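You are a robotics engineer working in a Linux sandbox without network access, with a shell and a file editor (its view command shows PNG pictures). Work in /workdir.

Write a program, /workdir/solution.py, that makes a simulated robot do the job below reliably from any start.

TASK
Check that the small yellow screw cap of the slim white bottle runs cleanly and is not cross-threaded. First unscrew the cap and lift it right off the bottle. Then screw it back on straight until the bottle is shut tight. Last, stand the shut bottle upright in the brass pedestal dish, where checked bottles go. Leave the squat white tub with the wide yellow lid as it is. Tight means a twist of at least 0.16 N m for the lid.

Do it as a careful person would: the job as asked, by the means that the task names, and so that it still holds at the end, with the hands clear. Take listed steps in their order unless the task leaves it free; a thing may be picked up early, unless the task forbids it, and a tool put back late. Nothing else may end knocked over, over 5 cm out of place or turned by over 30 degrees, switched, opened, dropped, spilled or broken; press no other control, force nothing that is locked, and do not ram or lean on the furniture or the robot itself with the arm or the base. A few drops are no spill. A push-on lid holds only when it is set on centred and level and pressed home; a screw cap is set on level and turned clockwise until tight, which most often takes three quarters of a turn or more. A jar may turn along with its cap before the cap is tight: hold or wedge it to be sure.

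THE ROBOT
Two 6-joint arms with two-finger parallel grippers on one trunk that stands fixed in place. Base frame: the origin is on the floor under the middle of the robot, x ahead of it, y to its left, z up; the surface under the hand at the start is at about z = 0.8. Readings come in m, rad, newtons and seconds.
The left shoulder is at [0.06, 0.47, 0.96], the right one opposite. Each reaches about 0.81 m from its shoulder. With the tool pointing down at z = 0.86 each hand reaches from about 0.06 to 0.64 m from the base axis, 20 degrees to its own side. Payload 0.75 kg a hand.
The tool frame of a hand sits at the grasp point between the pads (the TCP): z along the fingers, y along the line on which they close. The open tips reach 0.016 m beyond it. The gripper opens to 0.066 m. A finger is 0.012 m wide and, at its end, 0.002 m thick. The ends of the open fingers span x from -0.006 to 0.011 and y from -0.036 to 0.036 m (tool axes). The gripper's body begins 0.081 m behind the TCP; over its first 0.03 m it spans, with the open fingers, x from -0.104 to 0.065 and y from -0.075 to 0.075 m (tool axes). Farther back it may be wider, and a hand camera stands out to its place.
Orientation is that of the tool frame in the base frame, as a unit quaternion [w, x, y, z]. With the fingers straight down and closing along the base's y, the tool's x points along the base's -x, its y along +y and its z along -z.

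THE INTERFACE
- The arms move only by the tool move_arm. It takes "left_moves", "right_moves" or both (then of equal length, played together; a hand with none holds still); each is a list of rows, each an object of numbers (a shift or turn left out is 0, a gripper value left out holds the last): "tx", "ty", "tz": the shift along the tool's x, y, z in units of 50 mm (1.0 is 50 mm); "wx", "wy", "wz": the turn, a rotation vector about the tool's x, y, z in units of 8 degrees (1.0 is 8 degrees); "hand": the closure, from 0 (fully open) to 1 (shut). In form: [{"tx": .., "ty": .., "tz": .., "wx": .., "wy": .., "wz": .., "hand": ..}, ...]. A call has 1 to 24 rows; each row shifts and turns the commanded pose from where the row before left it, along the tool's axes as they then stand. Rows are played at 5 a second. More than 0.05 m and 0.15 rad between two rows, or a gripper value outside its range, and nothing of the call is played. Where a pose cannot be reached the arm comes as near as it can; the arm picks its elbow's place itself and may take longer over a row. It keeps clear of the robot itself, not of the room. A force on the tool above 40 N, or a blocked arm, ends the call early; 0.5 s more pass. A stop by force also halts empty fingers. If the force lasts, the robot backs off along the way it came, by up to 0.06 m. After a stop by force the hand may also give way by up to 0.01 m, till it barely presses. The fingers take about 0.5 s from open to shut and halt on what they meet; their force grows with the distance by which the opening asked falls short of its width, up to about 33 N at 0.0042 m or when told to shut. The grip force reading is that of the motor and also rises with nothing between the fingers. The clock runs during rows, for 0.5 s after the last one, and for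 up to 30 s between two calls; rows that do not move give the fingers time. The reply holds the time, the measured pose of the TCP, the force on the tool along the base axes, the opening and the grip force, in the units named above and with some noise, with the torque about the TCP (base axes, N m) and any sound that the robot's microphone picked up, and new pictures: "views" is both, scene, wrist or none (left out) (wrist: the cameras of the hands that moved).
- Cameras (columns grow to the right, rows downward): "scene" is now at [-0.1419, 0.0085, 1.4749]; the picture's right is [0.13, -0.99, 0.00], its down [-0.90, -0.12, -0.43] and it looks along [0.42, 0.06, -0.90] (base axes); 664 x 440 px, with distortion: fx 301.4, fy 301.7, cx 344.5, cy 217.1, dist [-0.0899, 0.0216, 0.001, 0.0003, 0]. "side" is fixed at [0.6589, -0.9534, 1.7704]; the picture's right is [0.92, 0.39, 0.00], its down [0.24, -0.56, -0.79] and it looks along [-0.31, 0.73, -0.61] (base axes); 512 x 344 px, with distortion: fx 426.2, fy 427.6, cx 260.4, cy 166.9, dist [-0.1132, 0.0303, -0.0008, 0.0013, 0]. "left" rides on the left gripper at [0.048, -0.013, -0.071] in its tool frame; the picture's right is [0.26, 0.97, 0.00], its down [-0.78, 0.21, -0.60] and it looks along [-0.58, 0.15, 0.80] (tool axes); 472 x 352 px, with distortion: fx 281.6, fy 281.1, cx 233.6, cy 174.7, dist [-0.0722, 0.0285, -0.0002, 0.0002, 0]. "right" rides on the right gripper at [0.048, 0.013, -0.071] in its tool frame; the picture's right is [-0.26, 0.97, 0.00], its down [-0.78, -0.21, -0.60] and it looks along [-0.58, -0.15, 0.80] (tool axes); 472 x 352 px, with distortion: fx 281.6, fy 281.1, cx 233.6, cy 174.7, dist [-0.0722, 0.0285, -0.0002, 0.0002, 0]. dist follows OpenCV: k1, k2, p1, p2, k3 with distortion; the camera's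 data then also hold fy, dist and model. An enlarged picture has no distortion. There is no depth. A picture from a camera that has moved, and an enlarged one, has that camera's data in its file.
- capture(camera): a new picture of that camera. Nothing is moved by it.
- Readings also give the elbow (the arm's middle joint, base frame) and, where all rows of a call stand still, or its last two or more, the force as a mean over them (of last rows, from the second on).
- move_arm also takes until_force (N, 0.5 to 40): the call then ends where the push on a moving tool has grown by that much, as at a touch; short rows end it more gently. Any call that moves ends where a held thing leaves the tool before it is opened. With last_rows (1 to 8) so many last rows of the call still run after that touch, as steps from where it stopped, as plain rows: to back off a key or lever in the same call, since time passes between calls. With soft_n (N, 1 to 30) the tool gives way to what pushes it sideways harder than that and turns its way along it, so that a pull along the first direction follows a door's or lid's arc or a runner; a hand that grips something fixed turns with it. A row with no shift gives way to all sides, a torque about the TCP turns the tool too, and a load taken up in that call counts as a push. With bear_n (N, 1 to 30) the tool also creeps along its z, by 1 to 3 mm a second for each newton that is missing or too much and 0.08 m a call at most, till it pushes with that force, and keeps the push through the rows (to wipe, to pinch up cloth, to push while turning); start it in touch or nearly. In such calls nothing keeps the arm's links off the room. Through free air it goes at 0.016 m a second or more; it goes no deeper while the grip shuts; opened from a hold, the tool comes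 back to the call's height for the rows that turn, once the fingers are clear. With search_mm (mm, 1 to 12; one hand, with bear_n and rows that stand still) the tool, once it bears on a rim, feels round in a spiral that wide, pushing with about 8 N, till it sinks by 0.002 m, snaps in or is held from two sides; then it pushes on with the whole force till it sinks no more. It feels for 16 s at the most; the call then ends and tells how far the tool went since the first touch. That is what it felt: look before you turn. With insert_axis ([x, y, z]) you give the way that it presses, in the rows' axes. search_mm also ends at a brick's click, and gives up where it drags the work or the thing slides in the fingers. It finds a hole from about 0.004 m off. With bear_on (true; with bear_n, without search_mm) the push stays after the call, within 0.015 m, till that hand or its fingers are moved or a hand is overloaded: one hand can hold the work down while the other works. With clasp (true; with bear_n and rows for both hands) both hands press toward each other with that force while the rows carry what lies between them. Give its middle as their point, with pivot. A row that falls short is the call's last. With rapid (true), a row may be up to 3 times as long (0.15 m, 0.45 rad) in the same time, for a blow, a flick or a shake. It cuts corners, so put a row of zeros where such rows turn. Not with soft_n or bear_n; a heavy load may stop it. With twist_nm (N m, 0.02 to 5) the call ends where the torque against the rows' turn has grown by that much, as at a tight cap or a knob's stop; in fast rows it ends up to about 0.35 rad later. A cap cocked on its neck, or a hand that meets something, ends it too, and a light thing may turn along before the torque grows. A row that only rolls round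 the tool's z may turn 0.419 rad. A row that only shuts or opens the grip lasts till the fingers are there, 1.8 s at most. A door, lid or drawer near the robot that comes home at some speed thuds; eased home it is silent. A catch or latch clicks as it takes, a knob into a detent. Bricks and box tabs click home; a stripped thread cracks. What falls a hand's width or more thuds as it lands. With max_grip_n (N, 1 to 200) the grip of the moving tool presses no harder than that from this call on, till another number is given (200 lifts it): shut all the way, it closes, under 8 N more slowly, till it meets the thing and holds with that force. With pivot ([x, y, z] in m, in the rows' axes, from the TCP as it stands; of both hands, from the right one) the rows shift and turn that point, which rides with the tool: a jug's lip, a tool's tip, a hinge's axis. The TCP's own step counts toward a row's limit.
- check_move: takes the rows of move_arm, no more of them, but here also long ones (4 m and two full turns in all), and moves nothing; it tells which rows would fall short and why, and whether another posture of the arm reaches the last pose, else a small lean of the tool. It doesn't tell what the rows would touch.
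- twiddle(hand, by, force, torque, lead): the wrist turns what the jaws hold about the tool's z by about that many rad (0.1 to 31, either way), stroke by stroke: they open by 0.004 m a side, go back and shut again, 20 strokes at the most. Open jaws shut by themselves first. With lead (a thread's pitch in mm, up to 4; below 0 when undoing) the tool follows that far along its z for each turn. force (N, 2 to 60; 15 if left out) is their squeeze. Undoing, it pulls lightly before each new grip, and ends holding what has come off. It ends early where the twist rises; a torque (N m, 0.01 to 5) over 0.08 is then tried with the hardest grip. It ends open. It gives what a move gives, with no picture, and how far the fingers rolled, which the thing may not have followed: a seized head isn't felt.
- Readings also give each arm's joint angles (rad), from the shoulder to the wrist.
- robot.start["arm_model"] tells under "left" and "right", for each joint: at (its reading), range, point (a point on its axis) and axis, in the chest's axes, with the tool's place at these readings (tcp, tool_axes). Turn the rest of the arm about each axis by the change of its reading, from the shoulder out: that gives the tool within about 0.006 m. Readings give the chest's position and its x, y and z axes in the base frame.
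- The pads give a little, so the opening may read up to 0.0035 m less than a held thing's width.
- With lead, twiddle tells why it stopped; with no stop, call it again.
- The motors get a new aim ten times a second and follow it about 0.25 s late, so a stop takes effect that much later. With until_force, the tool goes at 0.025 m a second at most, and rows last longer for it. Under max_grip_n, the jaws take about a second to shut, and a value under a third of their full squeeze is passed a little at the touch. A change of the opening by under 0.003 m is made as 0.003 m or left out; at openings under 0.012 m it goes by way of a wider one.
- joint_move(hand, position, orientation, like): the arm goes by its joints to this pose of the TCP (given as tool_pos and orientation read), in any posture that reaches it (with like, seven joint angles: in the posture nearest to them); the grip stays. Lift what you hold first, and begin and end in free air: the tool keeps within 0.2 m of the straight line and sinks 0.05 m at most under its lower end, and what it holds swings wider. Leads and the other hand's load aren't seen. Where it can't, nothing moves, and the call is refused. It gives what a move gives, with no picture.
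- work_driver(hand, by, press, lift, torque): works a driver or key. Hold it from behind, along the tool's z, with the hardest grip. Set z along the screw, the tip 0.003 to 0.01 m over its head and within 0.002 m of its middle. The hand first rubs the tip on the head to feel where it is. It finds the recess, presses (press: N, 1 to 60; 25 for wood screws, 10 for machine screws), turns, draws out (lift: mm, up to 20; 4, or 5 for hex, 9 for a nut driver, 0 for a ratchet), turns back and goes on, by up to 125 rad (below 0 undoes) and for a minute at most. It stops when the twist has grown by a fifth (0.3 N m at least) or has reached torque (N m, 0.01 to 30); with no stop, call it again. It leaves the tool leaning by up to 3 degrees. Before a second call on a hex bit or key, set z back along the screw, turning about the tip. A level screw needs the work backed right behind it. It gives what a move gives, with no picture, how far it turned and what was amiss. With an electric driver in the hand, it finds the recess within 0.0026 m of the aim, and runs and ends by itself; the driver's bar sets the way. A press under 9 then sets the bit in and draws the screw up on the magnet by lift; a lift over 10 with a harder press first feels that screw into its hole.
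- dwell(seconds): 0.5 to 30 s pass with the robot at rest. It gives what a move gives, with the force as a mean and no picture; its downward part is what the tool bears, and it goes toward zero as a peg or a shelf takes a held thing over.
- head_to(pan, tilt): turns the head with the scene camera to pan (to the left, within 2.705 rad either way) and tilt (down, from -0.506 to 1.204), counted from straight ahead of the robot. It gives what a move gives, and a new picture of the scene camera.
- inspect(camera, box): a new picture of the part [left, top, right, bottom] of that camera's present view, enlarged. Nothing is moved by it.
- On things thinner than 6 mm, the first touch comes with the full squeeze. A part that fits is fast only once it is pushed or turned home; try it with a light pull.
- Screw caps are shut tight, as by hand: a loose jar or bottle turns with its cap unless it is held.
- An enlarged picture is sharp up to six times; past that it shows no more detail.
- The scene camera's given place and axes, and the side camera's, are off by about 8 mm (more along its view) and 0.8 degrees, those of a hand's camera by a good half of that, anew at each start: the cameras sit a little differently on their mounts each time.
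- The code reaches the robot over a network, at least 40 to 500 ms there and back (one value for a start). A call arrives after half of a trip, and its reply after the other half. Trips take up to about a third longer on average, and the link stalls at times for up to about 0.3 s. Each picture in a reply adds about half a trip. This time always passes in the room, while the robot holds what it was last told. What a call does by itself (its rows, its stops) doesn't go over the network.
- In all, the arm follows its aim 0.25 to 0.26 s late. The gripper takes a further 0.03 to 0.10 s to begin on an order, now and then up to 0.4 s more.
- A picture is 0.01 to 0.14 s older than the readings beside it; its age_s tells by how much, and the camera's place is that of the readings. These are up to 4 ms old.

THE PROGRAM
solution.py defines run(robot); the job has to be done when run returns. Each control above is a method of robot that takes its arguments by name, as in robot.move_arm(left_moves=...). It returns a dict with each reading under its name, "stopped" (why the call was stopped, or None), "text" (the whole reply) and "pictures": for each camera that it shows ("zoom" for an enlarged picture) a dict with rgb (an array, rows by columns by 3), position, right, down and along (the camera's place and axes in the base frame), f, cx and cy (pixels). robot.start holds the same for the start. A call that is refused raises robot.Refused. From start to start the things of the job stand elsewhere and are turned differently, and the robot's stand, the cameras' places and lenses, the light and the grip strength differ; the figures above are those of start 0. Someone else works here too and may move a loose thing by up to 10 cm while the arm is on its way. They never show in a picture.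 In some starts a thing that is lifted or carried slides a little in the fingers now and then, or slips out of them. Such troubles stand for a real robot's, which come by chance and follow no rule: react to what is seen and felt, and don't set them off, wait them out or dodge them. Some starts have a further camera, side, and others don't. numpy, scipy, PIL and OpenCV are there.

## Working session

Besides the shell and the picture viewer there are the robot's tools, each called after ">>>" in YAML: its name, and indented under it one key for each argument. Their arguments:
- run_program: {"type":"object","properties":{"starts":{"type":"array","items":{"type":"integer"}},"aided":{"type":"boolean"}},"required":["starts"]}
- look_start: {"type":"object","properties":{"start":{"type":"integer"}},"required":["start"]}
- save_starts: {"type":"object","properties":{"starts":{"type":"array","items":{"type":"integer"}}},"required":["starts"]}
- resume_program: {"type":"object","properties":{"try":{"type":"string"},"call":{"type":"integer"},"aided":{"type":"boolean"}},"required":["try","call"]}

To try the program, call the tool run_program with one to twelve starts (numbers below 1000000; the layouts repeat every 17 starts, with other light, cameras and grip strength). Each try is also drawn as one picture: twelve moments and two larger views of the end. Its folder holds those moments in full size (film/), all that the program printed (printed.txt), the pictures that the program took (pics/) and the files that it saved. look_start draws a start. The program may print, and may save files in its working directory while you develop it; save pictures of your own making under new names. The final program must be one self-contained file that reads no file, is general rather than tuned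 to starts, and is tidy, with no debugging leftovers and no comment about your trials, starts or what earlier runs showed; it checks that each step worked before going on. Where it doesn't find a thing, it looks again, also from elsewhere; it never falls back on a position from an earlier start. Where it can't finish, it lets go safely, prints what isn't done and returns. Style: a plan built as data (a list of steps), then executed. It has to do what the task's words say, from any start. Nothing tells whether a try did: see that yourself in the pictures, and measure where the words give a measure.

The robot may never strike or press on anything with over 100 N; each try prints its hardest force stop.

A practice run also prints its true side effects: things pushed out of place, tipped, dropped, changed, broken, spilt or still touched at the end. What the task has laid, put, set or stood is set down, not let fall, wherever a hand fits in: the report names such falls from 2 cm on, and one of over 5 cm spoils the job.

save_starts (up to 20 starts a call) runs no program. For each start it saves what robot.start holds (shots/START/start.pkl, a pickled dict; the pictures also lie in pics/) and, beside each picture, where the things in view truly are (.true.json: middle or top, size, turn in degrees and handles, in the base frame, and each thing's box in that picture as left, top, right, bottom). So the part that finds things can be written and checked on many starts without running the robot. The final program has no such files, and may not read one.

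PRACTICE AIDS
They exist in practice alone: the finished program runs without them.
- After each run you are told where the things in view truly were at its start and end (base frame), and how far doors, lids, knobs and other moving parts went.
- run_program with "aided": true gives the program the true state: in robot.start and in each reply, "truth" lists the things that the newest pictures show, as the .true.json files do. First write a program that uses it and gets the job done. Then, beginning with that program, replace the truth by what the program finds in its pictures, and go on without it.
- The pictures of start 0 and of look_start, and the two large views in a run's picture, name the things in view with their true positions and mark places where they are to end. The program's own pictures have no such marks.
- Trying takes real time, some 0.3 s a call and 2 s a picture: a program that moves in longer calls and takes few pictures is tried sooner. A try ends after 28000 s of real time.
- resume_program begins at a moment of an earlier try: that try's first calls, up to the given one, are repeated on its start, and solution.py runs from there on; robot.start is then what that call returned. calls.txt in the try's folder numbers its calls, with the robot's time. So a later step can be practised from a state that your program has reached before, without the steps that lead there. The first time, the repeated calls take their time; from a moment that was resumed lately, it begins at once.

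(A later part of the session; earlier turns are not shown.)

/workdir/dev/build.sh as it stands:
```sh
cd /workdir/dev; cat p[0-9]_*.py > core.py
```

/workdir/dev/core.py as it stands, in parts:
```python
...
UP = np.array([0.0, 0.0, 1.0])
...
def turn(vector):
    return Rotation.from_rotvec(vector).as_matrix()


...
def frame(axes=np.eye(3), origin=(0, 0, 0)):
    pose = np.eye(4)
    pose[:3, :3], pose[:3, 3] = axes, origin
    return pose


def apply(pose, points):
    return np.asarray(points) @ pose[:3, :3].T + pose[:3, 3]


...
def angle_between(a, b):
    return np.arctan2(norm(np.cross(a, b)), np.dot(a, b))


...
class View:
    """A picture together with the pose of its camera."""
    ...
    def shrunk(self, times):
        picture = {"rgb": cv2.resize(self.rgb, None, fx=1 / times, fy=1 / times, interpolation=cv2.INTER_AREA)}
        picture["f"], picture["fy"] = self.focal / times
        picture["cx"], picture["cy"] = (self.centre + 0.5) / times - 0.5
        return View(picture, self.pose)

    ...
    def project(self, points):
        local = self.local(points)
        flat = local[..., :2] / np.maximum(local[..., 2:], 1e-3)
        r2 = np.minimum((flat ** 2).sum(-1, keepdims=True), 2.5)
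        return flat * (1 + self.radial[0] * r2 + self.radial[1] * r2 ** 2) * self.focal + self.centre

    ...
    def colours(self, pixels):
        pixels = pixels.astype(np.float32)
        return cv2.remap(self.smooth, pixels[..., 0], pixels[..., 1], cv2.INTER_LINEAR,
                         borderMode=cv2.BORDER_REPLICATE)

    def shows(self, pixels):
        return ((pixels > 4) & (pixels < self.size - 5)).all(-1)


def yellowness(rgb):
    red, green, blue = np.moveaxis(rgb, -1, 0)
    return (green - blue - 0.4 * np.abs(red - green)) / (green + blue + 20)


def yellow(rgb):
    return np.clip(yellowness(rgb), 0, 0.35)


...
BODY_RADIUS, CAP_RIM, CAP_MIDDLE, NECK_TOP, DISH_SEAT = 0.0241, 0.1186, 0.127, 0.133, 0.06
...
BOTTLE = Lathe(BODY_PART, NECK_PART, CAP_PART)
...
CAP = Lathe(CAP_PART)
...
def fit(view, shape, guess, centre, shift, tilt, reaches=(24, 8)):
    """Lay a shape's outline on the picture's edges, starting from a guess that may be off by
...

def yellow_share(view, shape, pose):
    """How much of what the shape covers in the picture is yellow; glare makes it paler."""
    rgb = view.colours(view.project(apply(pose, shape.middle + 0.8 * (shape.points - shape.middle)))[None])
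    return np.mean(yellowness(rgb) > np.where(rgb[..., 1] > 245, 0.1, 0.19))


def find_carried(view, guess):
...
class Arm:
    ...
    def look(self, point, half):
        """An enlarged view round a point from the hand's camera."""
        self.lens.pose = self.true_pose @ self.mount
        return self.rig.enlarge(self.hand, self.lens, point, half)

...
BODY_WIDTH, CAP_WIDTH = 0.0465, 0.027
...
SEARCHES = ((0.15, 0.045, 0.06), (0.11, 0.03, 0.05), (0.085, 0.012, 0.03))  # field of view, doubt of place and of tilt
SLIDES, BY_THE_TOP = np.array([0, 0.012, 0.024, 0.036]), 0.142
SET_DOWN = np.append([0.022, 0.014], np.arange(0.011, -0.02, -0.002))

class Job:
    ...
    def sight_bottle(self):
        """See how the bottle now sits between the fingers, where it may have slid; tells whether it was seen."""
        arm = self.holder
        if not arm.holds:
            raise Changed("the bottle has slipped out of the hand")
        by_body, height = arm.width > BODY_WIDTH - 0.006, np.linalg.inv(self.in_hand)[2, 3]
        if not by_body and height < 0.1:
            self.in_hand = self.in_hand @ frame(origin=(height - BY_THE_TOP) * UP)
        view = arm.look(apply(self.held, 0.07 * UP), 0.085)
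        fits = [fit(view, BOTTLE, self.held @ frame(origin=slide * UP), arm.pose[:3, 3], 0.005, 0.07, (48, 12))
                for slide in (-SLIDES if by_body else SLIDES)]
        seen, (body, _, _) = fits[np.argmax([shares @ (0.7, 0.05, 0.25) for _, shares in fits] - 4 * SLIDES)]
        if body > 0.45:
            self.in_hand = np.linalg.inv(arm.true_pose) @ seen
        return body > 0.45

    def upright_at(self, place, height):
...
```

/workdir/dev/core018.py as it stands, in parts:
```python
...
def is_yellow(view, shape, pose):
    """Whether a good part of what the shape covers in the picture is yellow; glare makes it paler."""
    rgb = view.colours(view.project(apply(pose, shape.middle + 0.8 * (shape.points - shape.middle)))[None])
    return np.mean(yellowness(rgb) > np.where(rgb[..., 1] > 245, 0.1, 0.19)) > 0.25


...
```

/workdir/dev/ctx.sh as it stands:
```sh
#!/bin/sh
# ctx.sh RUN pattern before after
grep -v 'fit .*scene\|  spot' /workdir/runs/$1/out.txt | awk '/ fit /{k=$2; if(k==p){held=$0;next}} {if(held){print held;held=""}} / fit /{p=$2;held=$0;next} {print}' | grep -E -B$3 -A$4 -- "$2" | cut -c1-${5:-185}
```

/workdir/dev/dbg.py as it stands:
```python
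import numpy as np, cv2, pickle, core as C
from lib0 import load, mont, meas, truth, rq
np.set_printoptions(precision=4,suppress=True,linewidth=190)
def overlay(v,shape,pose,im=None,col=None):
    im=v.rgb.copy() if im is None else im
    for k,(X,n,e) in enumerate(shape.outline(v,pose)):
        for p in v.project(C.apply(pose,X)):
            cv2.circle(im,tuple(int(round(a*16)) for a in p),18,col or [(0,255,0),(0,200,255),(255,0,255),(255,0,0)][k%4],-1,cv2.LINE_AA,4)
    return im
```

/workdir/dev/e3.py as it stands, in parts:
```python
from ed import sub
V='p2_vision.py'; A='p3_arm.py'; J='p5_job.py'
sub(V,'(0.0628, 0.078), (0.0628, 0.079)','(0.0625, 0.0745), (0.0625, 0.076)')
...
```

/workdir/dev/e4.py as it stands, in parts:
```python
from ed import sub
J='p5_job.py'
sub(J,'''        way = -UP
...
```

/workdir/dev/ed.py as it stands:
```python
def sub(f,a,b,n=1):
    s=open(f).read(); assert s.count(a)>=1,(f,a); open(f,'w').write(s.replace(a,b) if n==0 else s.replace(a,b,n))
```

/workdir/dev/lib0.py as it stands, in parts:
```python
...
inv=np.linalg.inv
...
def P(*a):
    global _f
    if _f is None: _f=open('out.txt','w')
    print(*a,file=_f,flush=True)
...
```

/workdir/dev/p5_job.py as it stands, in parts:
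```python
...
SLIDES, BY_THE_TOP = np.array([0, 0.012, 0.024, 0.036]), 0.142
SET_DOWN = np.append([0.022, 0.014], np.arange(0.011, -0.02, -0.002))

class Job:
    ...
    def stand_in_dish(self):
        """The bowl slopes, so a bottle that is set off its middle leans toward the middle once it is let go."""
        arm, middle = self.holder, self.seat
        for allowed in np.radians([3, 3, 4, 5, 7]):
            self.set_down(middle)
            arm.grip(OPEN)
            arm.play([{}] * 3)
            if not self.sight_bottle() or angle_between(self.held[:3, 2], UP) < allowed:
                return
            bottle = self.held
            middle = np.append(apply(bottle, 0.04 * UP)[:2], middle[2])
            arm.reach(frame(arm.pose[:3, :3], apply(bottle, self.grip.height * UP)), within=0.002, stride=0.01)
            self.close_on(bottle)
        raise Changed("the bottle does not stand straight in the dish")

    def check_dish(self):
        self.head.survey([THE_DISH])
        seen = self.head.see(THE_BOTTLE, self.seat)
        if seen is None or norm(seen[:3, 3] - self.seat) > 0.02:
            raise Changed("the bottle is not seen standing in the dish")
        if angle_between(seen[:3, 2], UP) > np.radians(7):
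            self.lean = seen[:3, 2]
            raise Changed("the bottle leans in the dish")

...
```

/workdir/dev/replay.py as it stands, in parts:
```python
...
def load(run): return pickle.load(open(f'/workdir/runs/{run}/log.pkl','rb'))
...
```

View /tmp/a.png

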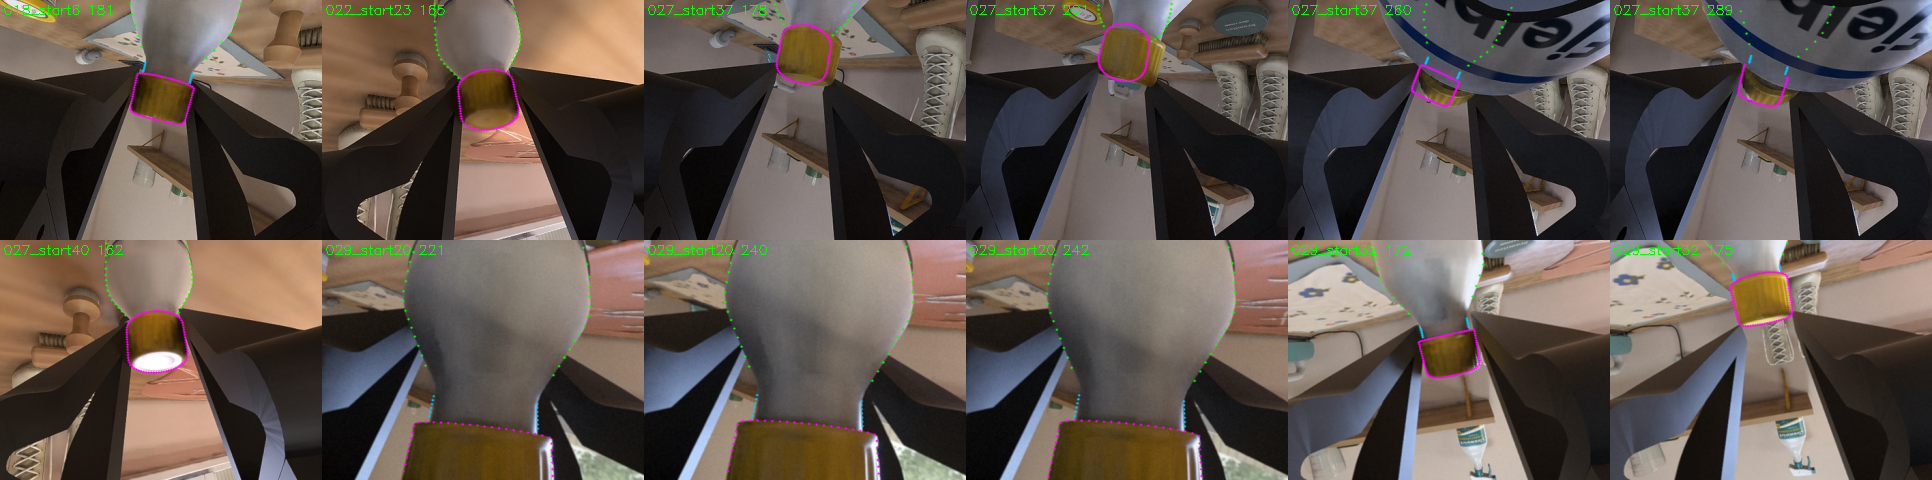

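```bash
cd /workdir/dev; cat > /tmp/e.py <<'E'
from ed import sub
sub('p2_vision.py','''def yellow_share(view, shape, pose):
    """How much of what the shape covers in the picture is yellow; glare makes it paler."""
    rgb = view.colours(view.project(apply(pose, shape.middle + 0.8 * (shape.points - shape.middle)))[None])
    return np.mean(yellowness(rgb) > np.where(rgb[..., 1] > 245, 0.1, 0.19))

''','''def is_yellow(rgb):
    """Glare makes yellow paler."""
    return yellowness(rgb) > np.where(rgb[..., 1] > 245, 0.1, 0.19)


def yellow_share(view, shape, pose, unseen=False):
    """How much of what the shape covers is yellow; with unseen, whatever lies outside the picture counts too."""
    pixels = view.project(apply(pose, shape.middle + 0.8 * (shape.points - shape.middle)))
    return np.mean(is_yellow(view.colours(pixels[None])) | (unseen & ~view.shows(pixels)))


def pinched_guesses(view, tool):
    """For each of several tilts, the pose of a bottle between the fingers whose cap best covers what is yellow."""
    small = view.shrunk(8)
    seen = is_yellow(small.smooth)

    def overlap(pose):
        hull = cv2.convexHull(np.clip(small.project(apply(pose, CAP.points[::8])), -999, 999).astype(np.int32))
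        covered = cv2.fillConvexPoly(np.zeros(seen.shape, np.uint8), hull, 1) > 0
        return (covered & seen).sum() / ((covered | seen).sum() + 1)

    caps = [apply(tool, (x, 0, z)) for x in np.arange(-0.06, 0.03, 0.004) for z in np.arange(-0.07, 0.02, 0.004)]
    tilts = [turn(angle * tool[:3, 1]) for angle in np.linspace(-0.6, 0.6, 7)]
    return [max((frame(axes, cap - CAP_MIDDLE * axes[:, 2]) for cap in caps), key=overlap) for axes in tilts]


def find_held(view, expected, tool):
    """The pose of the bottle between the fingers, where it may have slid or tipped from the expected one; or None."""
    best = 0, None
    for guess in [expected] + pinched_guesses(view, tool):
        centre = tool[:3, 3] if guess is expected else apply(guess, CAP.middle)
        pose, shares = fit(view, BOTTLE, guess, centre, 0.005, 0.07, (48, 12))
        least, handicap = (0.35, 0) if guess is expected else (0.6, 0.12)
        merit = shares @ (0.7, 0.05, 0.25)
        if merit > max(least, best[0] + handicap) and yellow_share(view, CAP, pose, unseen=True) > 0.2:
            best = merit - handicap, pose
    return best[1]

''')
sub('p5_job.py','''        by_body, height = arm.width > BODY_WIDTH - 0.006, np.linalg.inv(self.in_hand)[2, 3]
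        if not by_body and height < 0.1:
            self.in_hand = self.in_hand @ frame(origin=(height - BY_THE_TOP) * UP)
        view = arm.look(apply(self.held, 0.07 * UP), 0.085)
        fits = [fit(view, BOTTLE, self.held @ frame(origin=slide * UP), arm.pose[:3, 3], 0.005, 0.07, (48, 12))
                for slide in (-SLIDES if by_body else SLIDES)]
        seen, (body, _, _) = fits[np.argmax([shares @ (0.7, 0.05, 0.25) for _, shares in fits] - 4 * SLIDES)]
        if body > 0.45:
            self.in_hand = np.linalg.inv(arm.true_pose) @ seen
        return body > 0.45
''','''        seen = find_held(arm.look(apply(self.held, 0.07 * UP), 0.15), self.held, arm.true_pose)
        height = np.linalg.inv(self.in_hand)[2, 3]
        if seen is not None:
            self.in_hand = np.linalg.inv(arm.true_pose) @ seen
        elif arm.width < CAP_WIDTH + 0.003 and height < 0.1:
            self.in_hand = self.in_hand @ frame(origin=(height - BY_THE_TOP) * UP)
        return seen is not None
''')
sub('p5_job.py','SLIDES, BY_THE_TOP = np.array([0, 0.012, 0.024, 0.036]), 0.142\n','BY_THE_TOP = 0.142\n')
E
PYTHONPATH=. python3 /tmp/e.py; sh build.sh; cat > inhand6.py <<'E'
from dbg import *
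from core import *
from multiprocessing import Pool
cases=pickle.load(open('/tmp/inhand.pkl','rb'))
def work(k):
    c=cases[k]; v=C.View(c['pic'],c['vp']); g=c['guess']
    R=c['R']; 
    # true tool axes: from the view pose and the camera's given axes
    given=C.View(c['pic']).pose[:3,:3]
    tool=frame(R,c['tcp'])
    h=apply(np.linalg.inv(g),c['tcp'])[2]
    if c['run']=='029_start33': g=g@frame(origin=(h-c['height'])*UP); h=c['height']
    p=find_held(v,g,tool)
    if p is None: return None,h
    return (apply(np.linalg.inv(p),c['tcp'])[2],np.degrees(angle_between(p[:3,2],c['ax'])),np.degrees(angle_between(p[:3,2],g[:3,2]))),h
if __name__=='__main__':
    cv2.setNumThreads(1)
    with Pool(2) as P: res=P.map(work,range(len(cases)))
    for c,(r,h) in zip(cases,res):
        if c['run']=='027_start37' and c['w']<.04 and r is None: continue
        if r is None or abs(r[0]-c['height'])>.0085 or abs(r[0]-h)>.005 or r[1]>7:
            print(c['run'],c['n'],'w%.0f true %.0f prior %.0f'%(c['w']*1e3,c['height']*1e3,h*1e3),r and 'got %.0f axis err %.1f change %.1f'%(r[0]*1e3,r[1],r[2]))
E
time OMP_NUM_THREADS=1 OPENBLAS_NUM_THREADS=1 python3 inhand6.py
```

```text
018_start14 273 w46 true 73 prior 67 got 73 axis err 0.7 change 0.7
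022_start3 225 w46 true 87 prior 71 got 77 axis err 2.9 change 4.8
022_start3 234 w66 true 88 prior 74 got 81 axis err 7.0 change 2.9
022_start3 263 w46 true 92 prior 65 got 93 axis err 2.7 change 3.1
022_start3 266 w46 true 93 prior 65 got 93 axis err 3.2 change 1.8
022_start3 270 w46 true 93 prior 68 got 93 axis err 3.2 change 0.4
022_start3 274 w46 true 92 prior 75 got 93 axis err 2.7 change 2.5
022_start3 283 w66 true 92 prior 74 got 92 axis err 2.6 change 8.4
022_start3 288 w46 true 93 prior 80 got 93 axis err 2.3 change 0.4
022_start3 290 w46 true 93 prior 83 got 93 axis err 2.5 change 0.7
022_start3 299 w66 true 93 prior 78 got 94 axis err 1.5 change 3.4
022_start3 304 w46 true 93 prior 78 got 94 axis err 2.1 change 3.1
022_start3 306 w46 true 94 prior 75 got 94 axis err 2.6 change 1.6
022_start3 316 w66 true 93 prior 85 got 93 axis err 5.9 change 1.2
022_start8 137 w46 true 75 prior 73 None
029_start20 221 w36 true 85 prior 142 got 84 axis err 2.9 change 28.2
029_start20 240 w36 true 85 prior 142 got 84 axis err 2.3 change 28.6
029_start20 242 w36 true 85 prior 104 got 84 axis err 2.1 change 25.8
029_start25 42 w46 true 88 prior 64 got 87 axis err 1.5 change 1.2
029_start25 223 w46 true 72 prior 65 got 70 axis err 0.5 change 1.3
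029_start31 262 w47 true 62 prior 65 got 70 axis err 0.4 change 4.4
029_start32 172 w27 true 123 prior 142 got 125 axis err 1.0 change 0.9
029_start32 175 w26 true 149 prior 125 None
029_start54 44 w46 true 77 prior 76 None
real	1m25.842s
user	2m42.008s
sys	0m3.696s
```

```bash
cd /workdir/dev; cat > /tmp/e.py <<'E'
from ed import sub
sub('p5_job.py','np.arange(0.011, -0.02, -0.002)','np.arange(0.011, -0.036, -0.002)')
E
PYTHONPATH=. python3 /tmp/e.py; sh build.sh; cat stub.py; cat > ../solution.py <<'E'
import sys; sys.path.insert(0,'/workdir/dev')
import devrun
def run(robot): devrun.run(robot, prefix=('029_start20',221))
E
sed -n 218,224p /workdir/runs/029_start20/calls.txt | cut -c1-120
```

```text
import sys; sys.path.insert(0,'/workdir/dev')
from devrun import run
218 286.5 s move_arm
219 286.7 s inspect
220 289.4 s move_arm
221 289.5 s inspect
222 291.2 s move_arm
223 292.6 s move_arm
224 294.1 s move_arm
```

>>> resume_program:
  try: "029_start20"
  call: 221
  aided: true

```text
start 20: the program ran to its end; ended at 323 s after 23 calls; force stops 0; side effects: none; picture: runs/030_start20/film.png
truly, at the start (base frame, m): micellar water bottle middle [0.443, -0.145, 0.866], turned -134.0 degrees; pedestal dish top [0.357, 0.209, 0.856], turned 89.0 degrees; lid middle [0.443, -0.145, 0.927], turned -134.0 degrees; lid middle [0.38, -0.262, 0.848], turned -90.0 degrees; pedestal dish middle [0.357, 0.209, 0.838], turned 89.0 degrees; body butter jar middle [0.38, -0.262, 0.825], turned -90.0 degrees; polish dauber middle [0.57, -0.18, 0.837], turned -90.0 degrees; polish lid middle [0.58, -0.09, 0.815], turned -90.0 degrees; polish tin middle [0.58, -0.09, 0.808], turned -90.0 degrees; third bench drawer middle [0.458, -0.113,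 0.673], slid to -0.0 (shut 0.0, open 0.34); shoe brush middle [0.675, -0.15, 0.82], turned -85.0 degrees
truly, at the end (base frame, m): micellar water bottle middle [0.358, 0.208, 0.927], turned -109.0 degrees; pedestal dish top [0.356, 0.209, 0.856], turned 90.0 degrees; lid middle [0.361, 0.206, 0.988], turned 108.0 degrees; lid middle [0.38, -0.262, 0.848], turned -90.0 degrees; body butter jar middle [0.38, -0.262, 0.825], turned -90.0 degrees; pedestal dish middle [0.356, 0.209, 0.838], turned 90.0 degrees
truly, parts that move: third bench drawer slides from 0 (shut) to 340 (open) mm: -0 at the start, -0 to -0 on the way, -0 at the end; second bench drawer slides from 0 (shut) to 340 (open) mm: 0 at the start, 0 to 0 on the way, 0 at the end
Done: the cap was off, is back on tight, and the bottle stands in the dish.
```

```bash
cd /workdir/dev; sh ctx.sh 030_start20 '.' 0 0 190 | head -30; cp stub.py ../solution.py; cat sumr.py
```

```text
   fit 221 left BOTTLE d [0. 0. 0.] at [267. 289.8 875.8] tilt [23.6 -22.1] [0. 0. 0.]
 held True w36 [367.7 197.8 864.3] tilt [-19.5 18.3] grip at -84.1 true foot-seat [8.8 -7.6 3.7] tilt 25 dish [356. 209. 838.]
232  descend True [1.8 -1. -0.9] l t310 p (377.9 186.6 942.9) dp (2 -1 3) q6 -0.09 tw 0.06 w35.9 B (357 207 927) y-109 t4 C (360 205 988) y108 t4
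   fit 236 left BOTTLE d [0. 0. 0.] at [305.1 260.2 886.7] tilt [22.4 -23.3] [0. 0. 0.]
 held True w66 [356.9 208.9 858.9] tilt [1.5 -0.4] grip at -84.8 true foot-seat [-1.3 1.2 0.6] tilt 4 dish [356. 209. 838.]
STEP 236 take the hands clear t314
239  reach [0.4 -1. -1.1] l t318 p (362.4 200.5 989) dp (-1.8 0.3 -18) q6 -0.09 tw -0.04 w65.9 B (358 208 927) y-109 t4 C (361 206 988) y108 t4
241  parked l t321 p (301.6 499.7 1091.1) dp (1.6 -0.3 -8.9) q6 -0.12 tw 0.01 w65.9 B (358 208 927) y-109 t4 C (361 206 988) y108 t4
STEP 241 check that it stands there t321
 spot dish True [0.3532 0.2083 0.8  ] offset [-4.3 4.  0. ]
PRINT Done: the cap was off, is back on tight, and the bottle stands in the dish.
END true foot-seat [-1.3 1.2 0.6] tilt 4 dish [356. 209. 838.]
"""python3 sumr.py 022 : one line or so per try"""
import sys,glob,re
for d in sorted(glob.glob(f'/workdir/runs/{sys.argv[1]}_*'),key=lambda d:int(d.split('start')[1])):
    try: L=open(d+'/out.txt').read().split('\n')
    except OSError: print(d,'no trace'); continue
    g=[' '.join(l.split()[1:]).replace('left','l').replace('right','r').replace('0.0','') for l in L if l.startswith('GRASP')]
    t=[re.search(r' t(\d+)',l) for l in L if l.startswith('STEP')][-1][1]
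    tw=[]
    for i,l in enumerate(L):
        if l.startswith('STEP') and 'let go of the shut' in l: tw=[re.search(r'tw (\S+)',x)[1] for x in L[i-4:i] if ' tw ' in x]
    pecks=sum('descend' in l and ' w2' in l for l in L)
    drops=sum('descend' in l and ' w4' in l for l in L)
    jumps=sum('out of reach' in l for l in L)
    end=[l for l in L if l.startswith('END')]
    print(d.split('/')[-1],'t',t,'|',', '.join(g),'| tw',*tw,'pecks',pecks,'sets',drops,'jumps',jumps,'|',end and end[0][19:].split(' dish')[0])
    for l in L:
        if l.startswith('PRINT') and 'Done' not in l or 'Error' in l: print('     ',l[6:170])
```

```bash
cd /workdir/dev; cat > /tmp/e.py <<'E'
from ed import sub
sub('p5_job.py','np.radians([3, 3, 4, 5, 7])','np.radians([4, 4, 5, 6, 7])')
sub('p5_job.py','UP) > np.radians(7):\n            self.lean','UP) > np.radians(8):\n            self.lean')
E
PYTHONPATH=. python3 /tmp/e.py; sh build.sh
```

```text
(no output)
```

>>> run_program:
  starts: [57,58,59,60,61,62,63,64,65,66,67,68]
  aided: true

```text
start 57: the program ran to its end; ended at 257 s after 200 calls; force stops 0; side effects: none; picture: runs/031_start57/film.png
truly, at the start (base frame, m): micellar water bottle middle [0.396, -0.119, 0.866], turned -30.0 degrees; pedestal dish top [0.273, -0.099, 0.856], turned -3.0 degrees; lid middle [0.396, -0.119, 0.927], turned -30.0 degrees; pedestal dish middle [0.273, -0.099, 0.838], turned -3.0 degrees; lid middle [0.33, -0.366, 0.848], turned -90.0 degrees; polish lid middle [0.53, -0.04, 0.815], turned -90.0 degrees; polish tin middle [0.53, -0.04, 0.808], turned -90.0 degrees; polish dauber middle [0.52, -0.13, 0.837], turned -90.0 degrees; body butter jar middle [0.33, -0.366, 0.825], turned -90.0 degrees; shoe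 brush middle [0.625, -0.1, 0.82], turned -85.0 degrees
truly, at the end (base frame, m): micellar water bottle middle [0.274, -0.099, 0.927], turned -14.0 degrees; pedestal dish top [0.273, -0.099, 0.856], turned -3.0 degrees; lid middle [0.33, -0.366, 0.848], turned -90.0 degrees; body butter jar middle [0.33, -0.366, 0.825], turned -90.0 degrees; lid middle [0.275, -0.099, 0.988], turned -150.0 degrees; right yoke tassel cord middle [0.624, 0.511, 0.805]; fourth bench drawer middle [0.408, -0.568, 0.673], slid to 0.0 (shut 0.0, open 0.34)
truly, parts that move: fourth bench drawer slides from 0 (shut) to 340 (open) mm: 0 at the start, 0 to 0 on the way, 0 at the end
Done: the cap was off, is back on tight, and the bottle stands in the dish.

start 58: the program ran to its end; ended at 305 s after 229 calls; force stops 0; side effects: none; picture: runs/031_start58/film.png
truly, at the start (base frame, m): micellar water bottle middle [0.352, 0.109, 0.866], turned 68.0 degrees; pedestal dish top [0.351, 0.379, 0.856], turned 94.0 degrees; pedestal dish middle [0.351, 0.379, 0.838], turned 94.0 degrees; lid middle [0.352, 0.109, 0.927], turned 68.0 degrees; fourth bench drawer middle [0.508, -0.568, 0.673], slid to 0.0 (shut 0.0, open 0.34); lid middle [0.43, -0.12, 0.848], turned -90.0 degrees; body butter jar middle [0.43, -0.12, 0.825], turned -90.0 degrees; neck scarf middle [0.761, -0.451, 0.805], its own corners [[0.582, -0.262, 0.809], [0.578, -0.609, 0.805], [0.92, -0.625, 0.812], [0.925, -0.279, 0.805]], 100% lying open
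truly, at the end (base frame, m): micellar water bottle middle [0.352, 0.378, 0.927], turned 102.0 degrees; pedestal dish top [0.352, 0.378, 0.856], turned 94.0 degrees; lid middle [0.352, 0.378, 0.988], turned -45.0 degrees; pedestal dish middle [0.352, 0.378, 0.838], turned 94.0 degrees
truly, parts that move: fourth bench drawer slides from 0 (shut) to 340 (open) mm: 0 at the start, 0 to 0 on the way, 0 at the end; third bench drawer slides from 0 (shut) to 340 (open) mm: -0 at the start, -0 to -0 on the way, -0 at the end; second bench drawer slides from 0 (shut) to 340 (open) mm: 0 at the start, 0 to 0 on the way, 0 at the end
Done: the cap was off, is back on tight, and the bottle stands in the dish.

start 59: the program ran to its end; ended at 332 s after 268 calls; force stops 0; side effects: none; picture: runs/031_start59/film.png
truly, at the start (base frame, m): micellar water bottle middle [0.429, -0.064, 0.866], turned -8.0 degrees; pedestal dish top [0.349, 0.208, 0.856], turned 51.0 degrees; lid middle [0.429, -0.064, 0.927], turned -8.0 degrees; pedestal dish middle [0.349, 0.208, 0.838], turned 51.0 degrees; lid middle [0.38, -0.208, 0.848], turned -90.0 degrees; body butter jar middle [0.38, -0.208, 0.825], turned -90.0 degrees; polish dauber middle [0.57, -0.18, 0.837], turned -90.0 degrees; polish lid middle [0.58, -0.09, 0.815], turned -90.0 degrees; polish tin middle [0.58, -0.09, 0.808], turned -90.0 degrees
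truly, at the end (base frame, m): micellar water bottle middle [0.349, 0.207, 0.927], turned 3.0 degrees; pedestal dish top [0.35, 0.208, 0.856], turned 51.0 degrees; lid middle [0.349, 0.207, 0.988], turned -134.0 degrees; pedestal dish middle [0.35, 0.208, 0.838], turned 51.0 degrees; lid middle [0.38, -0.208, 0.848], turned -90.0 degrees; body butter jar middle [0.38, -0.208, 0.825], turned -90.0 degrees
truly, parts that move: third bench drawer slides from 0 (shut) to 340 (open) mm: -0 at the start, -0 to -0 on the way, -0 at the end; second bench drawer slides from 0 (shut) to 340 (open) mm: 0 at the start, 0 to 0 on the way, 0 at the end
Done: the cap was off, is back on tight, and the bottle stands in the dish.

start 60: the program ran to its end; ended at 270 s after 203 calls; force stops 0; side effects: none; picture: runs/031_start60/film.png
truly, at the start (base frame, m): micellar water bottle middle [0.319, -0.052, 0.866], turned -36.0 degrees; pedestal dish top [0.298, 0.338, 0.856], turned 3.0 degrees; lid middle [0.319, -0.052, 0.927], turned -36.0 degrees; lid middle [0.33, -0.182, 0.848], turned -90.0 degrees; body butter jar middle [0.33, -0.182, 0.825], turned -90.0 degrees; pedestal dish middle [0.298, 0.338, 0.838], turned 3.0 degrees; polish lid middle [0.53, -0.09, 0.815], turned -90.0 degrees; polish dauber middle [0.52, -0.18, 0.837], turned -90.0 degrees; polish tin middle [0.53, -0.09, 0.808], turned -90.0 degrees; shoe brush middle [0.625, -0.15, 0.82], turned -85.0 degrees
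truly, at the end (base frame, m): micellar water bottle middle [0.299, 0.338, 0.927], turned -6.0 degrees; pedestal dish top [0.298, 0.338, 0.856], turned 3.0 degrees; lid middle [0.3, 0.337, 0.988], turned -148.0 degrees; pedestal dish middle [0.298, 0.338, 0.838], turned 3.0 degrees; lid middle [0.33, -0.182, 0.848], turned -90.0 degrees; body butter jar middle [0.33, -0.182, 0.825], turned -90.0 degrees; right yoke tassel cord middle [0.624, 0.461, 0.805]
Done: the cap was off, is back on tight, and the bottle stands in the dish.

start 61: the program ran to its end; ended at 287 s after 204 calls; force stops 0; side effects: none; picture: runs/031_start61/film.png
truly, at the start (base frame, m): micellar water bottle middle [0.38, -0.094, 0.866], turned 43.0 degrees; pedestal dish top [0.264, 0.086, 0.856], turned 161.0 degrees; lid middle [0.38, -0.094, 0.927], turned 43.0 degrees; lid middle [0.33, -0.209, 0.848], turned -90.0 degrees; pedestal dish middle [0.264, 0.086, 0.838], turned 161.0 degrees; body butter jar middle [0.33, -0.209, 0.825], turned -90.0 degrees; polish dauber middle [0.52, -0.13, 0.837], turned -90.0 degrees; polish lid middle [0.53, -0.04, 0.815], turned -90.0 degrees; polish tin middle [0.53, -0.04, 0.808], turned -90.0 degrees; shoe brush middle [0.625, -0.1, 0.82], turned -85.0 degrees; third bench drawer middle [0.408, -0.063, 0.673], slid to -0.0 (shut 0.0, open 0.34)
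truly, at the end (base frame, m): micellar water bottle middle [0.265, 0.086, 0.927], turned 65.0 degrees; pedestal dish top [0.264, 0.086, 0.856], turned 161.0 degrees; lid middle [0.33, -0.209, 0.848], turned -90.0 degrees; body butter jar middle [0.33, -0.209, 0.825], turned -90.0 degrees; lid middle [0.266, 0.086, 0.988], turned -76.0 degrees; right yoke tassel cord middle [0.624, 0.511, 0.805]; fourth bench drawer middle [0.408, -0.568, 0.673], slid to 0.0 (shut 0.0, open 0.34)
truly, parts that move: third bench drawer slides from 0 (shut) to 340 (open) mm: -0 at the start, -0 to -0 on the way, -0 at the end; fourth bench drawer slides from 0 (shut) to 340 (open) mm: 0 at the start, 0 to 0 on the way, 0 at the end
Done: the cap was off, is back on tight, and the bottle stands in the dish.

start 62: the program ran to its end; ended at 297 s after 242 calls; force stops 0; side effects: none; picture: runs/031_start62/film.png
truly, at the start (base frame, m): micellar water bottle middle [0.388, 0.124, 0.866], turned 175.0 degrees; pedestal dish top [0.339, 0.279, 0.856], turned -17.0 degrees; pedestal dish middle [0.339, 0.279, 0.838], turned -17.0 degrees; lid middle [0.33, -0.206, 0.848], turned -90.0 degrees; lid middle [0.388, 0.124, 0.927], turned 175.0 degrees; body butter jar middle [0.33, -0.206, 0.825], turned -90.0 degrees; neck scarf middle [0.661, -0.451, 0.805], its own corners [[0.482, -0.262, 0.809], [0.478, -0.609, 0.805], [0.82, -0.625, 0.812], [0.825, -0.279, 0.805]], 100% lying open; right yoke tassel cord middle [0.624, 0.511, 0.805]; fourth bench drawer middle [0.408, -0.568, 0.673], slid to 0.0 (shut 0.0, open 0.34); second bench drawer middle [0.408, 0.442, 0.673], slid to 0.0 (shut 0.0, open 0.34); polish dauber middle [0.52, -0.13, 0.837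], turned -90.0 degrees; right neck tassel cord middle [0.696, 0.535, 0.805]; lint roller middle [0.52, -0.78, 0.826], turned -90.0 degrees
truly, at the end (base frame, m): micellar water bottle middle [0.337, 0.282, 0.927], turned 178.0 degrees; pedestal dish top [0.338, 0.281, 0.856], turned -18.0 degrees; lid middle [0.335, 0.286, 0.988], turned 52.0 degrees; pedestal dish middle [0.338, 0.281, 0.838], turned -18.0 degrees; lid middle [0.33, -0.206, 0.848], turned -90.0 degrees; body butter jar middle [0.33, -0.206, 0.825], turned -90.0 degrees; right yoke tassel cord middle [0.624, 0.511, 0.805]; second bench drawer middle [0.408, 0.442, 0.673], slid to 0.0 (shut 0.0, open 0.34); fourth bench drawer middle [0.408, -0.568, 0.673], slid to 0.0 (shut 0.0, open 0.34)
truly, parts that move: fourth bench drawer slides from 0 (shut) to 340 (open) mm: 0 at the start, 0 to 0 on the way, 0 at the end; second bench drawer slides from 0 (shut) to 340 (open) mm: 0 at the start, 0 to 0 on the way, 0 at the end; third bench drawer slides from 0 (shut) to 340 (open) mm: -0 at the start, -0 to -0 on the way, -0 at the end
Done: the cap was off, is back on tight, and the bottle stands in the dish.

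start 63: the program ran to its end; ended at 256 s after 207 calls; force stops 0; side effects: none; picture: runs/031_start63/film.png
truly, at the start (base frame, m): micellar water bottle middle [0.342, -0.202, 0.866], turned -42.0 degrees; pedestal dish top [0.431, 0.033, 0.856], turned 46.0 degrees; lid middle [0.342, -0.202, 0.927], turned -42.0 degrees; pedestal dish middle [0.431, 0.033, 0.838], turned 46.0 degrees; lid middle [0.43, -0.399, 0.848], turned -90.0 degrees; body butter jar middle [0.43, -0.399, 0.825], turned -90.0 degrees; polish dauber middle [0.62, -0.08, 0.837], turned -90.0 degrees; polish lid middle [0.63, 0.01, 0.815], turned -90.0 degrees; polish tin middle [0.63, 0.01, 0.808], turned -90.0 degrees; third bench drawer middle [0.508, -0.013, 0.673], slid to -0.0 (shut 0.0, open 0.34)
truly, at the end (base frame, m): micellar water bottle middle [0.432, 0.034, 0.927], turned -33.0 degrees; pedestal dish top [0.431, 0.033, 0.856], turned 46.0 degrees; lid middle [0.43, -0.399, 0.848], turned -90.0 degrees; body butter jar middle [0.43, -0.399, 0.825], turned -90.0 degrees
truly, parts that move: third bench drawer slides from 0 (shut) to 340 (open) mm: -0 at the start, -0 to -0 on the way, -0 at the end; fourth bench drawer slides from 0 (shut) to 340 (open) mm: 0 at the start, 0 to 0 on the way, 0 at the end
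Done: the cap was off, is back on tight, and the bottle stands in the dish.

start 64: the program ran to its end; ended at 237 s after 199 calls; force stops 0; side effects: none; picture: runs/031_start64/film.png
truly, at the start (base frame, m): micellar water bottle middle [0.334, -0.055, 0.866], turned -104.0 degrees; pedestal dish top [0.381, 0.334, 0.856], turned 13.0 degrees; lid middle [0.334, -0.055, 0.927], turned -104.0 degrees; lid middle [0.38, -0.137, 0.848], turned -90.0 degrees; body butter jar middle [0.38, -0.137, 0.825], turned -90.0 degrees; pedestal dish middle [0.381, 0.334, 0.838], turned 13.0 degrees; polish dauber middle [0.57, -0.13, 0.837], turned -90.0 degrees; polish lid middle [0.58, -0.04, 0.815], turned -90.0 degrees; polish tin middle [0.58, -0.04, 0.808], turned -90.0 degrees; third bench drawer middle [0.458, -0.063, 0.673], slid to -0.0 (shut 0.0, open 0.34)
truly, at the end (base frame, m): micellar water bottle middle [0.381, 0.334, 0.927], turned -66.0 degrees; pedestal dish top [0.381, 0.334, 0.856], turned 13.0 degrees; lid middle [0.382, 0.335, 0.988], turned 164.0 degrees; pedestal dish middle [0.381, 0.334, 0.838], turned 13.0 degrees; lid middle [0.38, -0.137, 0.848], turned -90.0 degrees
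truly, parts that move: third bench drawer slides from 0 (shut) to 340 (open) mm: -0 at the start, -0 to -0 on the way, -0 at the end; second bench drawer slides from 0 (shut) to 340 (open) mm: 0 at the start, 0 to 0 on the way, 0 at the end
Done: the cap was off, is back on tight, and the bottle stands in the dish.

start 65: the program ran to its end; ended at 396 s after 302 calls; force stops 0; side effects: none; picture: runs/031_start65/film.png
truly, at the start (base frame, m): micellar water bottle middle [0.286, -0.307, 0.866], turned -113.0 degrees; pedestal dish top [0.345, 0.128, 0.856], turned -74.0 degrees; lid middle [0.286, -0.307, 0.927], turned -113.0 degrees; lid middle [0.33, -0.409, 0.848], turned -90.0 degrees; body butter jar middle [0.33, -0.409, 0.825], turned -90.0 degrees; right yoke tassel cord middle [0.624, 0.561, 0.805]; neck scarf middle [0.661, -0.401, 0.805], its own corners [[0.482, -0.212, 0.809], [0.478, -0.559, 0.805], [0.82, -0.575, 0.812], [0.825, -0.229, 0.805]], 100% lying open; pedestal dish middle [0.345, 0.128, 0.838], turned -74.0 degrees; right neck tassel cord middle [0.696, 0.585, 0.805]; lint roller middle [0.52, -0.73, 0.826], turned -90.0 degrees
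truly, at the end (base frame, m): micellar water bottle middle [0.346, 0.129, 0.927], turned -84.0 degrees; pedestal dish top [0.346, 0.129, 0.856], turned -75.0 degrees; lid middle [0.33, -0.409, 0.848], turned -90.0 degrees; body butter jar middle [0.33, -0.409, 0.825], turned -90.0 degrees; lid middle [0.347, 0.127, 0.988], turned 138.0 degrees; lint roller middle [0.52, -0.73, 0.826], turned -90.0 degrees; right yoke tassel cord middle [0.624, 0.561, 0.805]; pedestal dish middle [0.346, 0.129, 0.838], turned -75.0 degrees
truly, parts that move: third bench drawer slides from 0 (shut) to 340 (open) mm: -0 at the start, -0 to -0 on the way, -0 at the end
Done: the cap was off, is back on tight, and the bottle stands in the dish.

start 66: the program ran to its end; ended at 244 s after 204 calls; force stops 0; side effects: none; picture: runs/031_start66/film.png
truly, at the start (base frame, m): micellar water bottle middle [0.393, -0.182, 0.866], turned 129.0 degrees; pedestal dish top [0.404, 0.118, 0.856], turned 155.0 degrees; lid middle [0.393, -0.182, 0.927], turned 129.0 degrees; lid middle [0.415, -0.36, 0.848], turned -90.0 degrees; pedestal dish middle [0.404, 0.118, 0.838], turned 155.0 degrees; body butter jar middle [0.415, -0.36, 0.825], turned -90.0 degrees; polish dauber middle [0.57, -0.18, 0.837], turned -90.0 degrees; polish lid middle [0.58, -0.09, 0.815], turned -90.0 degrees; polish tin middle [0.58, -0.09, 0.808], turned -90.0 degrees; third bench drawer middle [0.458, -0.113, 0.673], slid to -0.0 (shut 0.0, open 0.34); shoe brush middle [0.675, -0.15, 0.82], turned -85.0 degrees
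truly, at the end (base frame, m): micellar water bottle middle [0.401, 0.118, 0.927], turned 155.0 degrees; pedestal dish top [0.404, 0.118, 0.856], turned 155.0 degrees; lid middle [0.415, -0.36, 0.848], turned -90.0 degrees; body butter jar middle [0.415, -0.36, 0.825], turned -90.0 degrees; lid middle [0.395, 0.118, 0.987], turned 7.0 degrees
truly, parts that move: third bench drawer slides from 0 (shut) to 340 (open) mm: -0 at the start, -0 to -0 on the way, -0 at the end; second bench drawer slides from 0 (shut) to 340 (open) mm: 0 at the start, 0 to 0 on the way, 0 at the end
Done: the cap was off, is back on tight, and the bottle stands in the dish.

start 67: the program ran to its end; ended at 303 s after 254 calls; force stops 0; side effects: none; picture: runs/031_start67/film.png
truly, at the start (base frame, m): micellar water bottle middle [0.382, -0.215, 0.866], turned -54.0 degrees; pedestal dish top [0.457, 0.112, 0.856], turned 0.0 degrees; lid middle [0.382, -0.215, 0.927], turned -54.0 degrees; pedestal dish middle [0.457, 0.112, 0.838], turned 0.0 degrees; lid middle [0.43, -0.419, 0.848], turned -90.0 degrees; body butter jar middle [0.43, -0.419, 0.825], turned -90.0 degrees; polish dauber middle [0.62, -0.18, 0.837], turned -90.0 degrees; polish lid middle [0.63, -0.09, 0.815], turned -90.0 degrees; polish tin middle [0.63, -0.09, 0.808], turned -90.0 degrees
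truly, at the end (base frame, m): micellar water bottle middle [0.458, 0.112, 0.927], turned -34.0 degrees; pedestal dish top [0.457, 0.112, 0.856], turned 0.0 degrees; lid middle [0.43, -0.419, 0.848], turned -90.0 degrees; body butter jar middle [0.43, -0.419, 0.825], turned -90.0 degrees; lid middle [0.459, 0.112, 0.988], turned -159.0 degrees
truly, parts that move: third bench drawer slides from 0 (shut) to 340 (open) mm: -0 at the start, -0 to -0 on the way, -0 at the end; fourth bench drawer slides from 0 (shut) to 340 (open) mm: 0 at the start, 0 to 0 on the way, 0 at the end; second bench drawer slides from 0 (shut) to 340 (open) mm: 0 at the start, 0 to 0 on the way, 0 at the end
Could not let go of the shut bottle: the robot refused joint_move: it found no way there; nothing moved. Tryin
Done: the cap was off, is back on tight, and the bottle stands in the dish.

start 68: the program ran to its end; ended at 285 s after 228 calls; force stops 0; side effects: none; picture: runs/031_start68/film.png
truly, at the start (base frame, m): micellar water bottle middle [0.286, 0.172, 0.866], turned 171.0 degrees; pedestal dish top [0.262, 0.376, 0.856], turned 107.0 degrees; lid middle [0.286, 0.172, 0.927], turned 171.0 degrees; pedestal dish middle [0.262, 0.376, 0.838], turned 107.0 degrees; neck scarf middle [0.661, -0.451, 0.805], its own corners [[0.482, -0.262, 0.809], [0.478, -0.609, 0.805], [0.82, -0.625, 0.812], [0.825, -0.279, 0.805]], 100% lying open; lid middle [0.33, -0.12, 0.848], turned -90.0 degrees; polish dauber middle [0.52, -0.13, 0.837], turned -90.0 degrees; body butter jar middle [0.33, -0.12, 0.825], turned -90.0 degrees; lint roller middle [0.52, -0.78, 0.826], turned -90.0 degrees
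truly, at the end (base frame, m): micellar water bottle middle [0.262, 0.376, 0.927], turned -160.0 degrees; pedestal dish top [0.262, 0.376, 0.856], turned 107.0 degrees; lid middle [0.263, 0.376, 0.988], turned 49.0 degrees; pedestal dish middle [0.262, 0.376, 0.838], turned 107.0 degrees; right yoke tassel cord middle [0.624, 0.511, 0.805]; fourth bench drawer middle [0.408, -0.568, 0.673], slid to 0.0 (shut 0.0, open 0.34)
truly, parts that move: fourth bench drawer slides from 0 (shut) to 340 (open) mm: 0 at the start, 0 to 0 on the way, 0 at the end; second bench drawer slides from 0 (shut) to 340 (open) mm: 0 at the start, 0 to 0 on the way, 0 at the end; third bench drawer slides from 0 (shut) to 340 (open) mm: -0 at the start, -0 to -0 on the way, -0 at the end
Done: the cap was off, is back on tight, and the bottle stands in the dish.
```

```bash
cd /workdir/dev; python3 sumr.py 031 | cut -c1-190; sh ctx.sh 031_start67 'PRINT Could not let' 8 10 170; sh ctx.sh 031_start66 'STEP.*stand it upright' 8 14 170
```

```text
031_start57 t 255 | l 7 -42 74, r 60 0 0.129 | tw 0.38 0.27 0.37 0.42 pecks 2 sets 0 jumps 0 | [-0.1 0.  0.5] tilt 1
031_start58 t 303 | r 7 0 74, l 60 0 64 | tw 0.30 0.32 0.34 0.39 pecks 4 sets 1 jumps 0 | [0. 0. 0.5] tilt 1
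031_start59 t 330 | l 45 0 64, l 7 0 74, l 60 0 64 | tw 0.35 0.32 0.36 0.42 pecks 2 sets 2 jumps 1 | [-1. -1.  0.5] tilt 1
031_start60 t 268 | l 7 0 74, l 60 0 64 | tw 0.25 0.31 0.37 0.35 pecks 1 sets 1 jumps 0 | [-0.1 1.1 0.5] tilt 2
031_start61 t 285 | l 7 -54 74, r 60 0 64 | tw 0.24 0.28 0.36 0.35 pecks 1 sets 1 jumps 0 | [-0.1 0.  0.5] tilt 1
031_start62 t 295 | r 7 0 74, l 60 40 64 | tw 0.10 0.22 0.33 0.31 pecks 1 sets 2 jumps 0 | [1.2 -3.3 0.7] tilt 4
031_start63 t 254 | l 7 0 74, r 60 0 64 | tw 0.27 0.29 0.35 0.37 pecks 1 sets 1 jumps 0 | [-1.2 -0.1 0.5] tilt 2
031_start64 t 236 | l 7 0 74, l 60 0 64 | tw 0.27 0.31 0.34 0.38 pecks 1 sets 1 jumps 0 | [-1.1 -1.1 0.5] tilt 1
031_start65 t 394 | r 60 -40 64, l 7 0 74, r 30 40 64 | tw 0.23 0.26 0.31 0.28 pecks 1 sets 3 jumps 1 | [-1.1 2.2 0.5] tilt 2
031_start66 t 243 | l 7 0 74, r 30 -40 64 | tw 0.28 0.29 0.35 0.39 pecks 1 sets 1 jumps 1 | [3.6 0. 0.8] tilt 6
031_start67 t 301 | l 7 0 74, r 30 0 64 | tw 0.06 0.02 0.09 pecks 2 sets 2 jumps 0 | [-0.1 0.  0.5] tilt 1
      Could not let go of the shut bottle: the robot refused joint_move: it found no way there; nothing moved. Trying again.
031_start68 t 284 | r 7 0 74, l 60 0 64 | tw 0.39 0.32 0.40 0.42 pecks 3 sets 1 jumps 0 | [-1.1 0.  0.5] tilt 1
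135   spin r t164 p (390.6 -218.9 935.3) dp (-1.1 -2.8 -1) q6 1.86 tw 0.30 w26.2 B (385 -214 867) y-54 t0 C (385 -215 928) y-172 t1
136   spin r t164 p (390.6 -218.8 935.3) dp (-1.1 -2.7 -1) q6 1.90 tw 0.33 w26.2 B (385 -214 867) y-54 t0 C (385 -215 928) y-175 t1
137   spin r t165 p (390.6 -218.8 935.3) dp (-1.1 -2.7 -1) q6 1.95 tw 0.37 w26.2 B (385 -214 867) y-54 t0 C (385 -215 928) y-177 t1
138   spin r t166 p (390.6 -218.8 935.2) dp (-1.1 -2.7 -1.1) q6 1.99 tw 0.44 w26.2 B (385 -214 867) y-54 t0 C (385 -215 928) y-179 t1
STEP 138 let go of the shut bottle t166
141  reach [0.3 1.6 2. ] r t170 p (387.7 -216.7 990.6) dp (-0.2 -0.5 -16.2) q6 1.97 tw -0.06 w66.0 B (384 -215 867) y-54 t0 C (384 -215 928) y-179 t0
143  parked r t174 p (303.9 -500.2 1095.2) dp (3.9 -0.2 -4.8) q6 -0.12 tw -0.06 w66.0 B (384 -215 867) y-54 t0 C (384 -215 928) y-179 t0
146  reach [-0.4 -0.1 -6.6] l t178 p (356.4 -175.7 889.6) dp (-1.3 2.1 -39.7) q6 0.01 tw 0.06 w65.8 B (384 -215 866) y-54 t0 C (384 -215 928) y-179 t0
PRINT Could not let go of the shut bottle: the robot refused joint_move: it found no way there; nothing moved. Trying again.
150  reach [0.7 -1.4 -6.1] l t184 p (341.8 -141.6 1032.6) dp (2.1 -4.9 -35.4) q6 0.00 tw 0.02 w65.8 B (384 -215 866) y-54 t0 C (384 -215 928) y-179 t0
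151  parked l t187 p (304.8 500.2 1094.6) dp (4.8 0.2 -5.4) q6 -0.12 tw 0.09 w65.8 B (384 -215 866) y-54 t0 C (384 -215 928) y-179 t0
STEP 151 let go of the shut bottle t187
STEP 151 look at the bench again t187
 spot dish True [0.4499 0.1089 0.8  ] offset [-7.5 -3.2 0. ]
 spot tub True [0.4223 -0.4234 0.8  ] offset [-7.5 -3.2 0. ]
 spot bottle True [0.3759 -0.2174 0.8  ] offset [-7.5 -3.2 0. ]
 spot dish True [0.4499 0.1089 0.8  ] offset [-7.5 -3.2 0. ]
 spot tub True [0.4223 -0.4234 0.8  ] offset [-7.5 -3.2 0. ]
STEP 162 pick the bottle up t194
 held True w46 [403.1 109.6 909.1] tilt [0.7 0.3] grip at -63.4 true foot-seat [2.1 -6. 51.5] tilt 1 dish [404. 118. 838.]
 spot dish True [0.403 0.1086 0.8  ] offset [-1.6 1.4 0. ]
 foot-seat [0.1 1. 49.1] true foot-seat [2.1 -6. 51.5] tilt 1 dish [404. 118. 838.]
169  reach [-0.5 0.2 -6.1] r t208 p (399.8 107.5 941.1) dp (1.3 -1.6 -36.8) q6 1.52 tw -0.06 w45.7 B (403 111 948) y153 t2 C (401 111 1009) y4 t2
   fit 170 right BOTTLE d [0. 0. 0.] at [301.7 75.5 922.9] tilt [30.7 10.3] [0. 0. 0.]
 held True w46 [402.1 108.4 878.9] tilt [0.3 0.4] grip at -63.4 true foot-seat [1.2 -7. 21.5] tilt 2 dish [404. 118. 838.]
 spot dish False [0.403 0.1086 0.8  ] offset [-1.6 1.4 0. ]
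 foot-seat [-0.9 -0.2 18.9] true foot-seat [1.2 -8.1 21.5] tilt 2 dish [404. 118. 838.]
STEP 177 stand it upright in the dish t208
178  reach [-1.1 1. -2.7] r t212 p (399.3 108.2 949.5) dp (-2.7 0.5 -45.8) q6 1.50 tw 0.02 w45.7 B (403 112 956) y153 t2 C (401 112 1017) y4 t2
   fit 179 right BOTTLE d [0. 0. 0.] at [301.7 75.4 931.4] tilt [30.6 10.5] [0. 0. 0.]
 held True w46 [401.6 109.3 887.4] tilt [0.4 0.2] grip at -63.2 true foot-seat [1.1 -6. 29.5] tilt 2 dish [404. 118. 838.]
192  descend True [-1.  2.6 -1.1] r t230 p (399.2 109.9 920.9) dp (-2.3 4.7 7.1) q6 1.65 tw 0.05 w45.7 B (402 114 928) y154 t3 C (398 113 989) y5 t3
   fit 196 right BOTTLE d [0. 0. 0.] at [322.5 82. 888.7] tilt [30.4 11.1] [0. 0. 0.]
 held True w66 [406. 115.3 858. ] tilt [-4. 0.] grip at -64.5 true foot-seat [3.6 0. 0.8] tilt 6 dish [404. 118. 838.]
STEP 196 take the hands clear t234
199  reach [1.7 0.8 -4.5] r t239 p (363 97.4 945) dp (2.5 0.4 -32.7) q6 1.69 tw 0.04 w65.8 B (401 118 927) y155 t6 C (395 118 987) y7 t6
201  parked r t243 p (304.3 -500.5 1094.3) dp (4.3 -0.5 -5.7) q6 -0.12 tw -0.02 w65.8 B (401 118 927) y155 t6 C (395 118 987) y7 t6
STEP 201 check that it stands there t243
 spot dish True [0.403 0.1085 0.8  ] offset [-1.6 1.4 0. ]
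PRINT Done: the cap was off, is back on tight, and the bottle stands in the dish.
END true foot-seat [3.6 0. 0.8] tilt 6 dish [404. 118. 838.]
```

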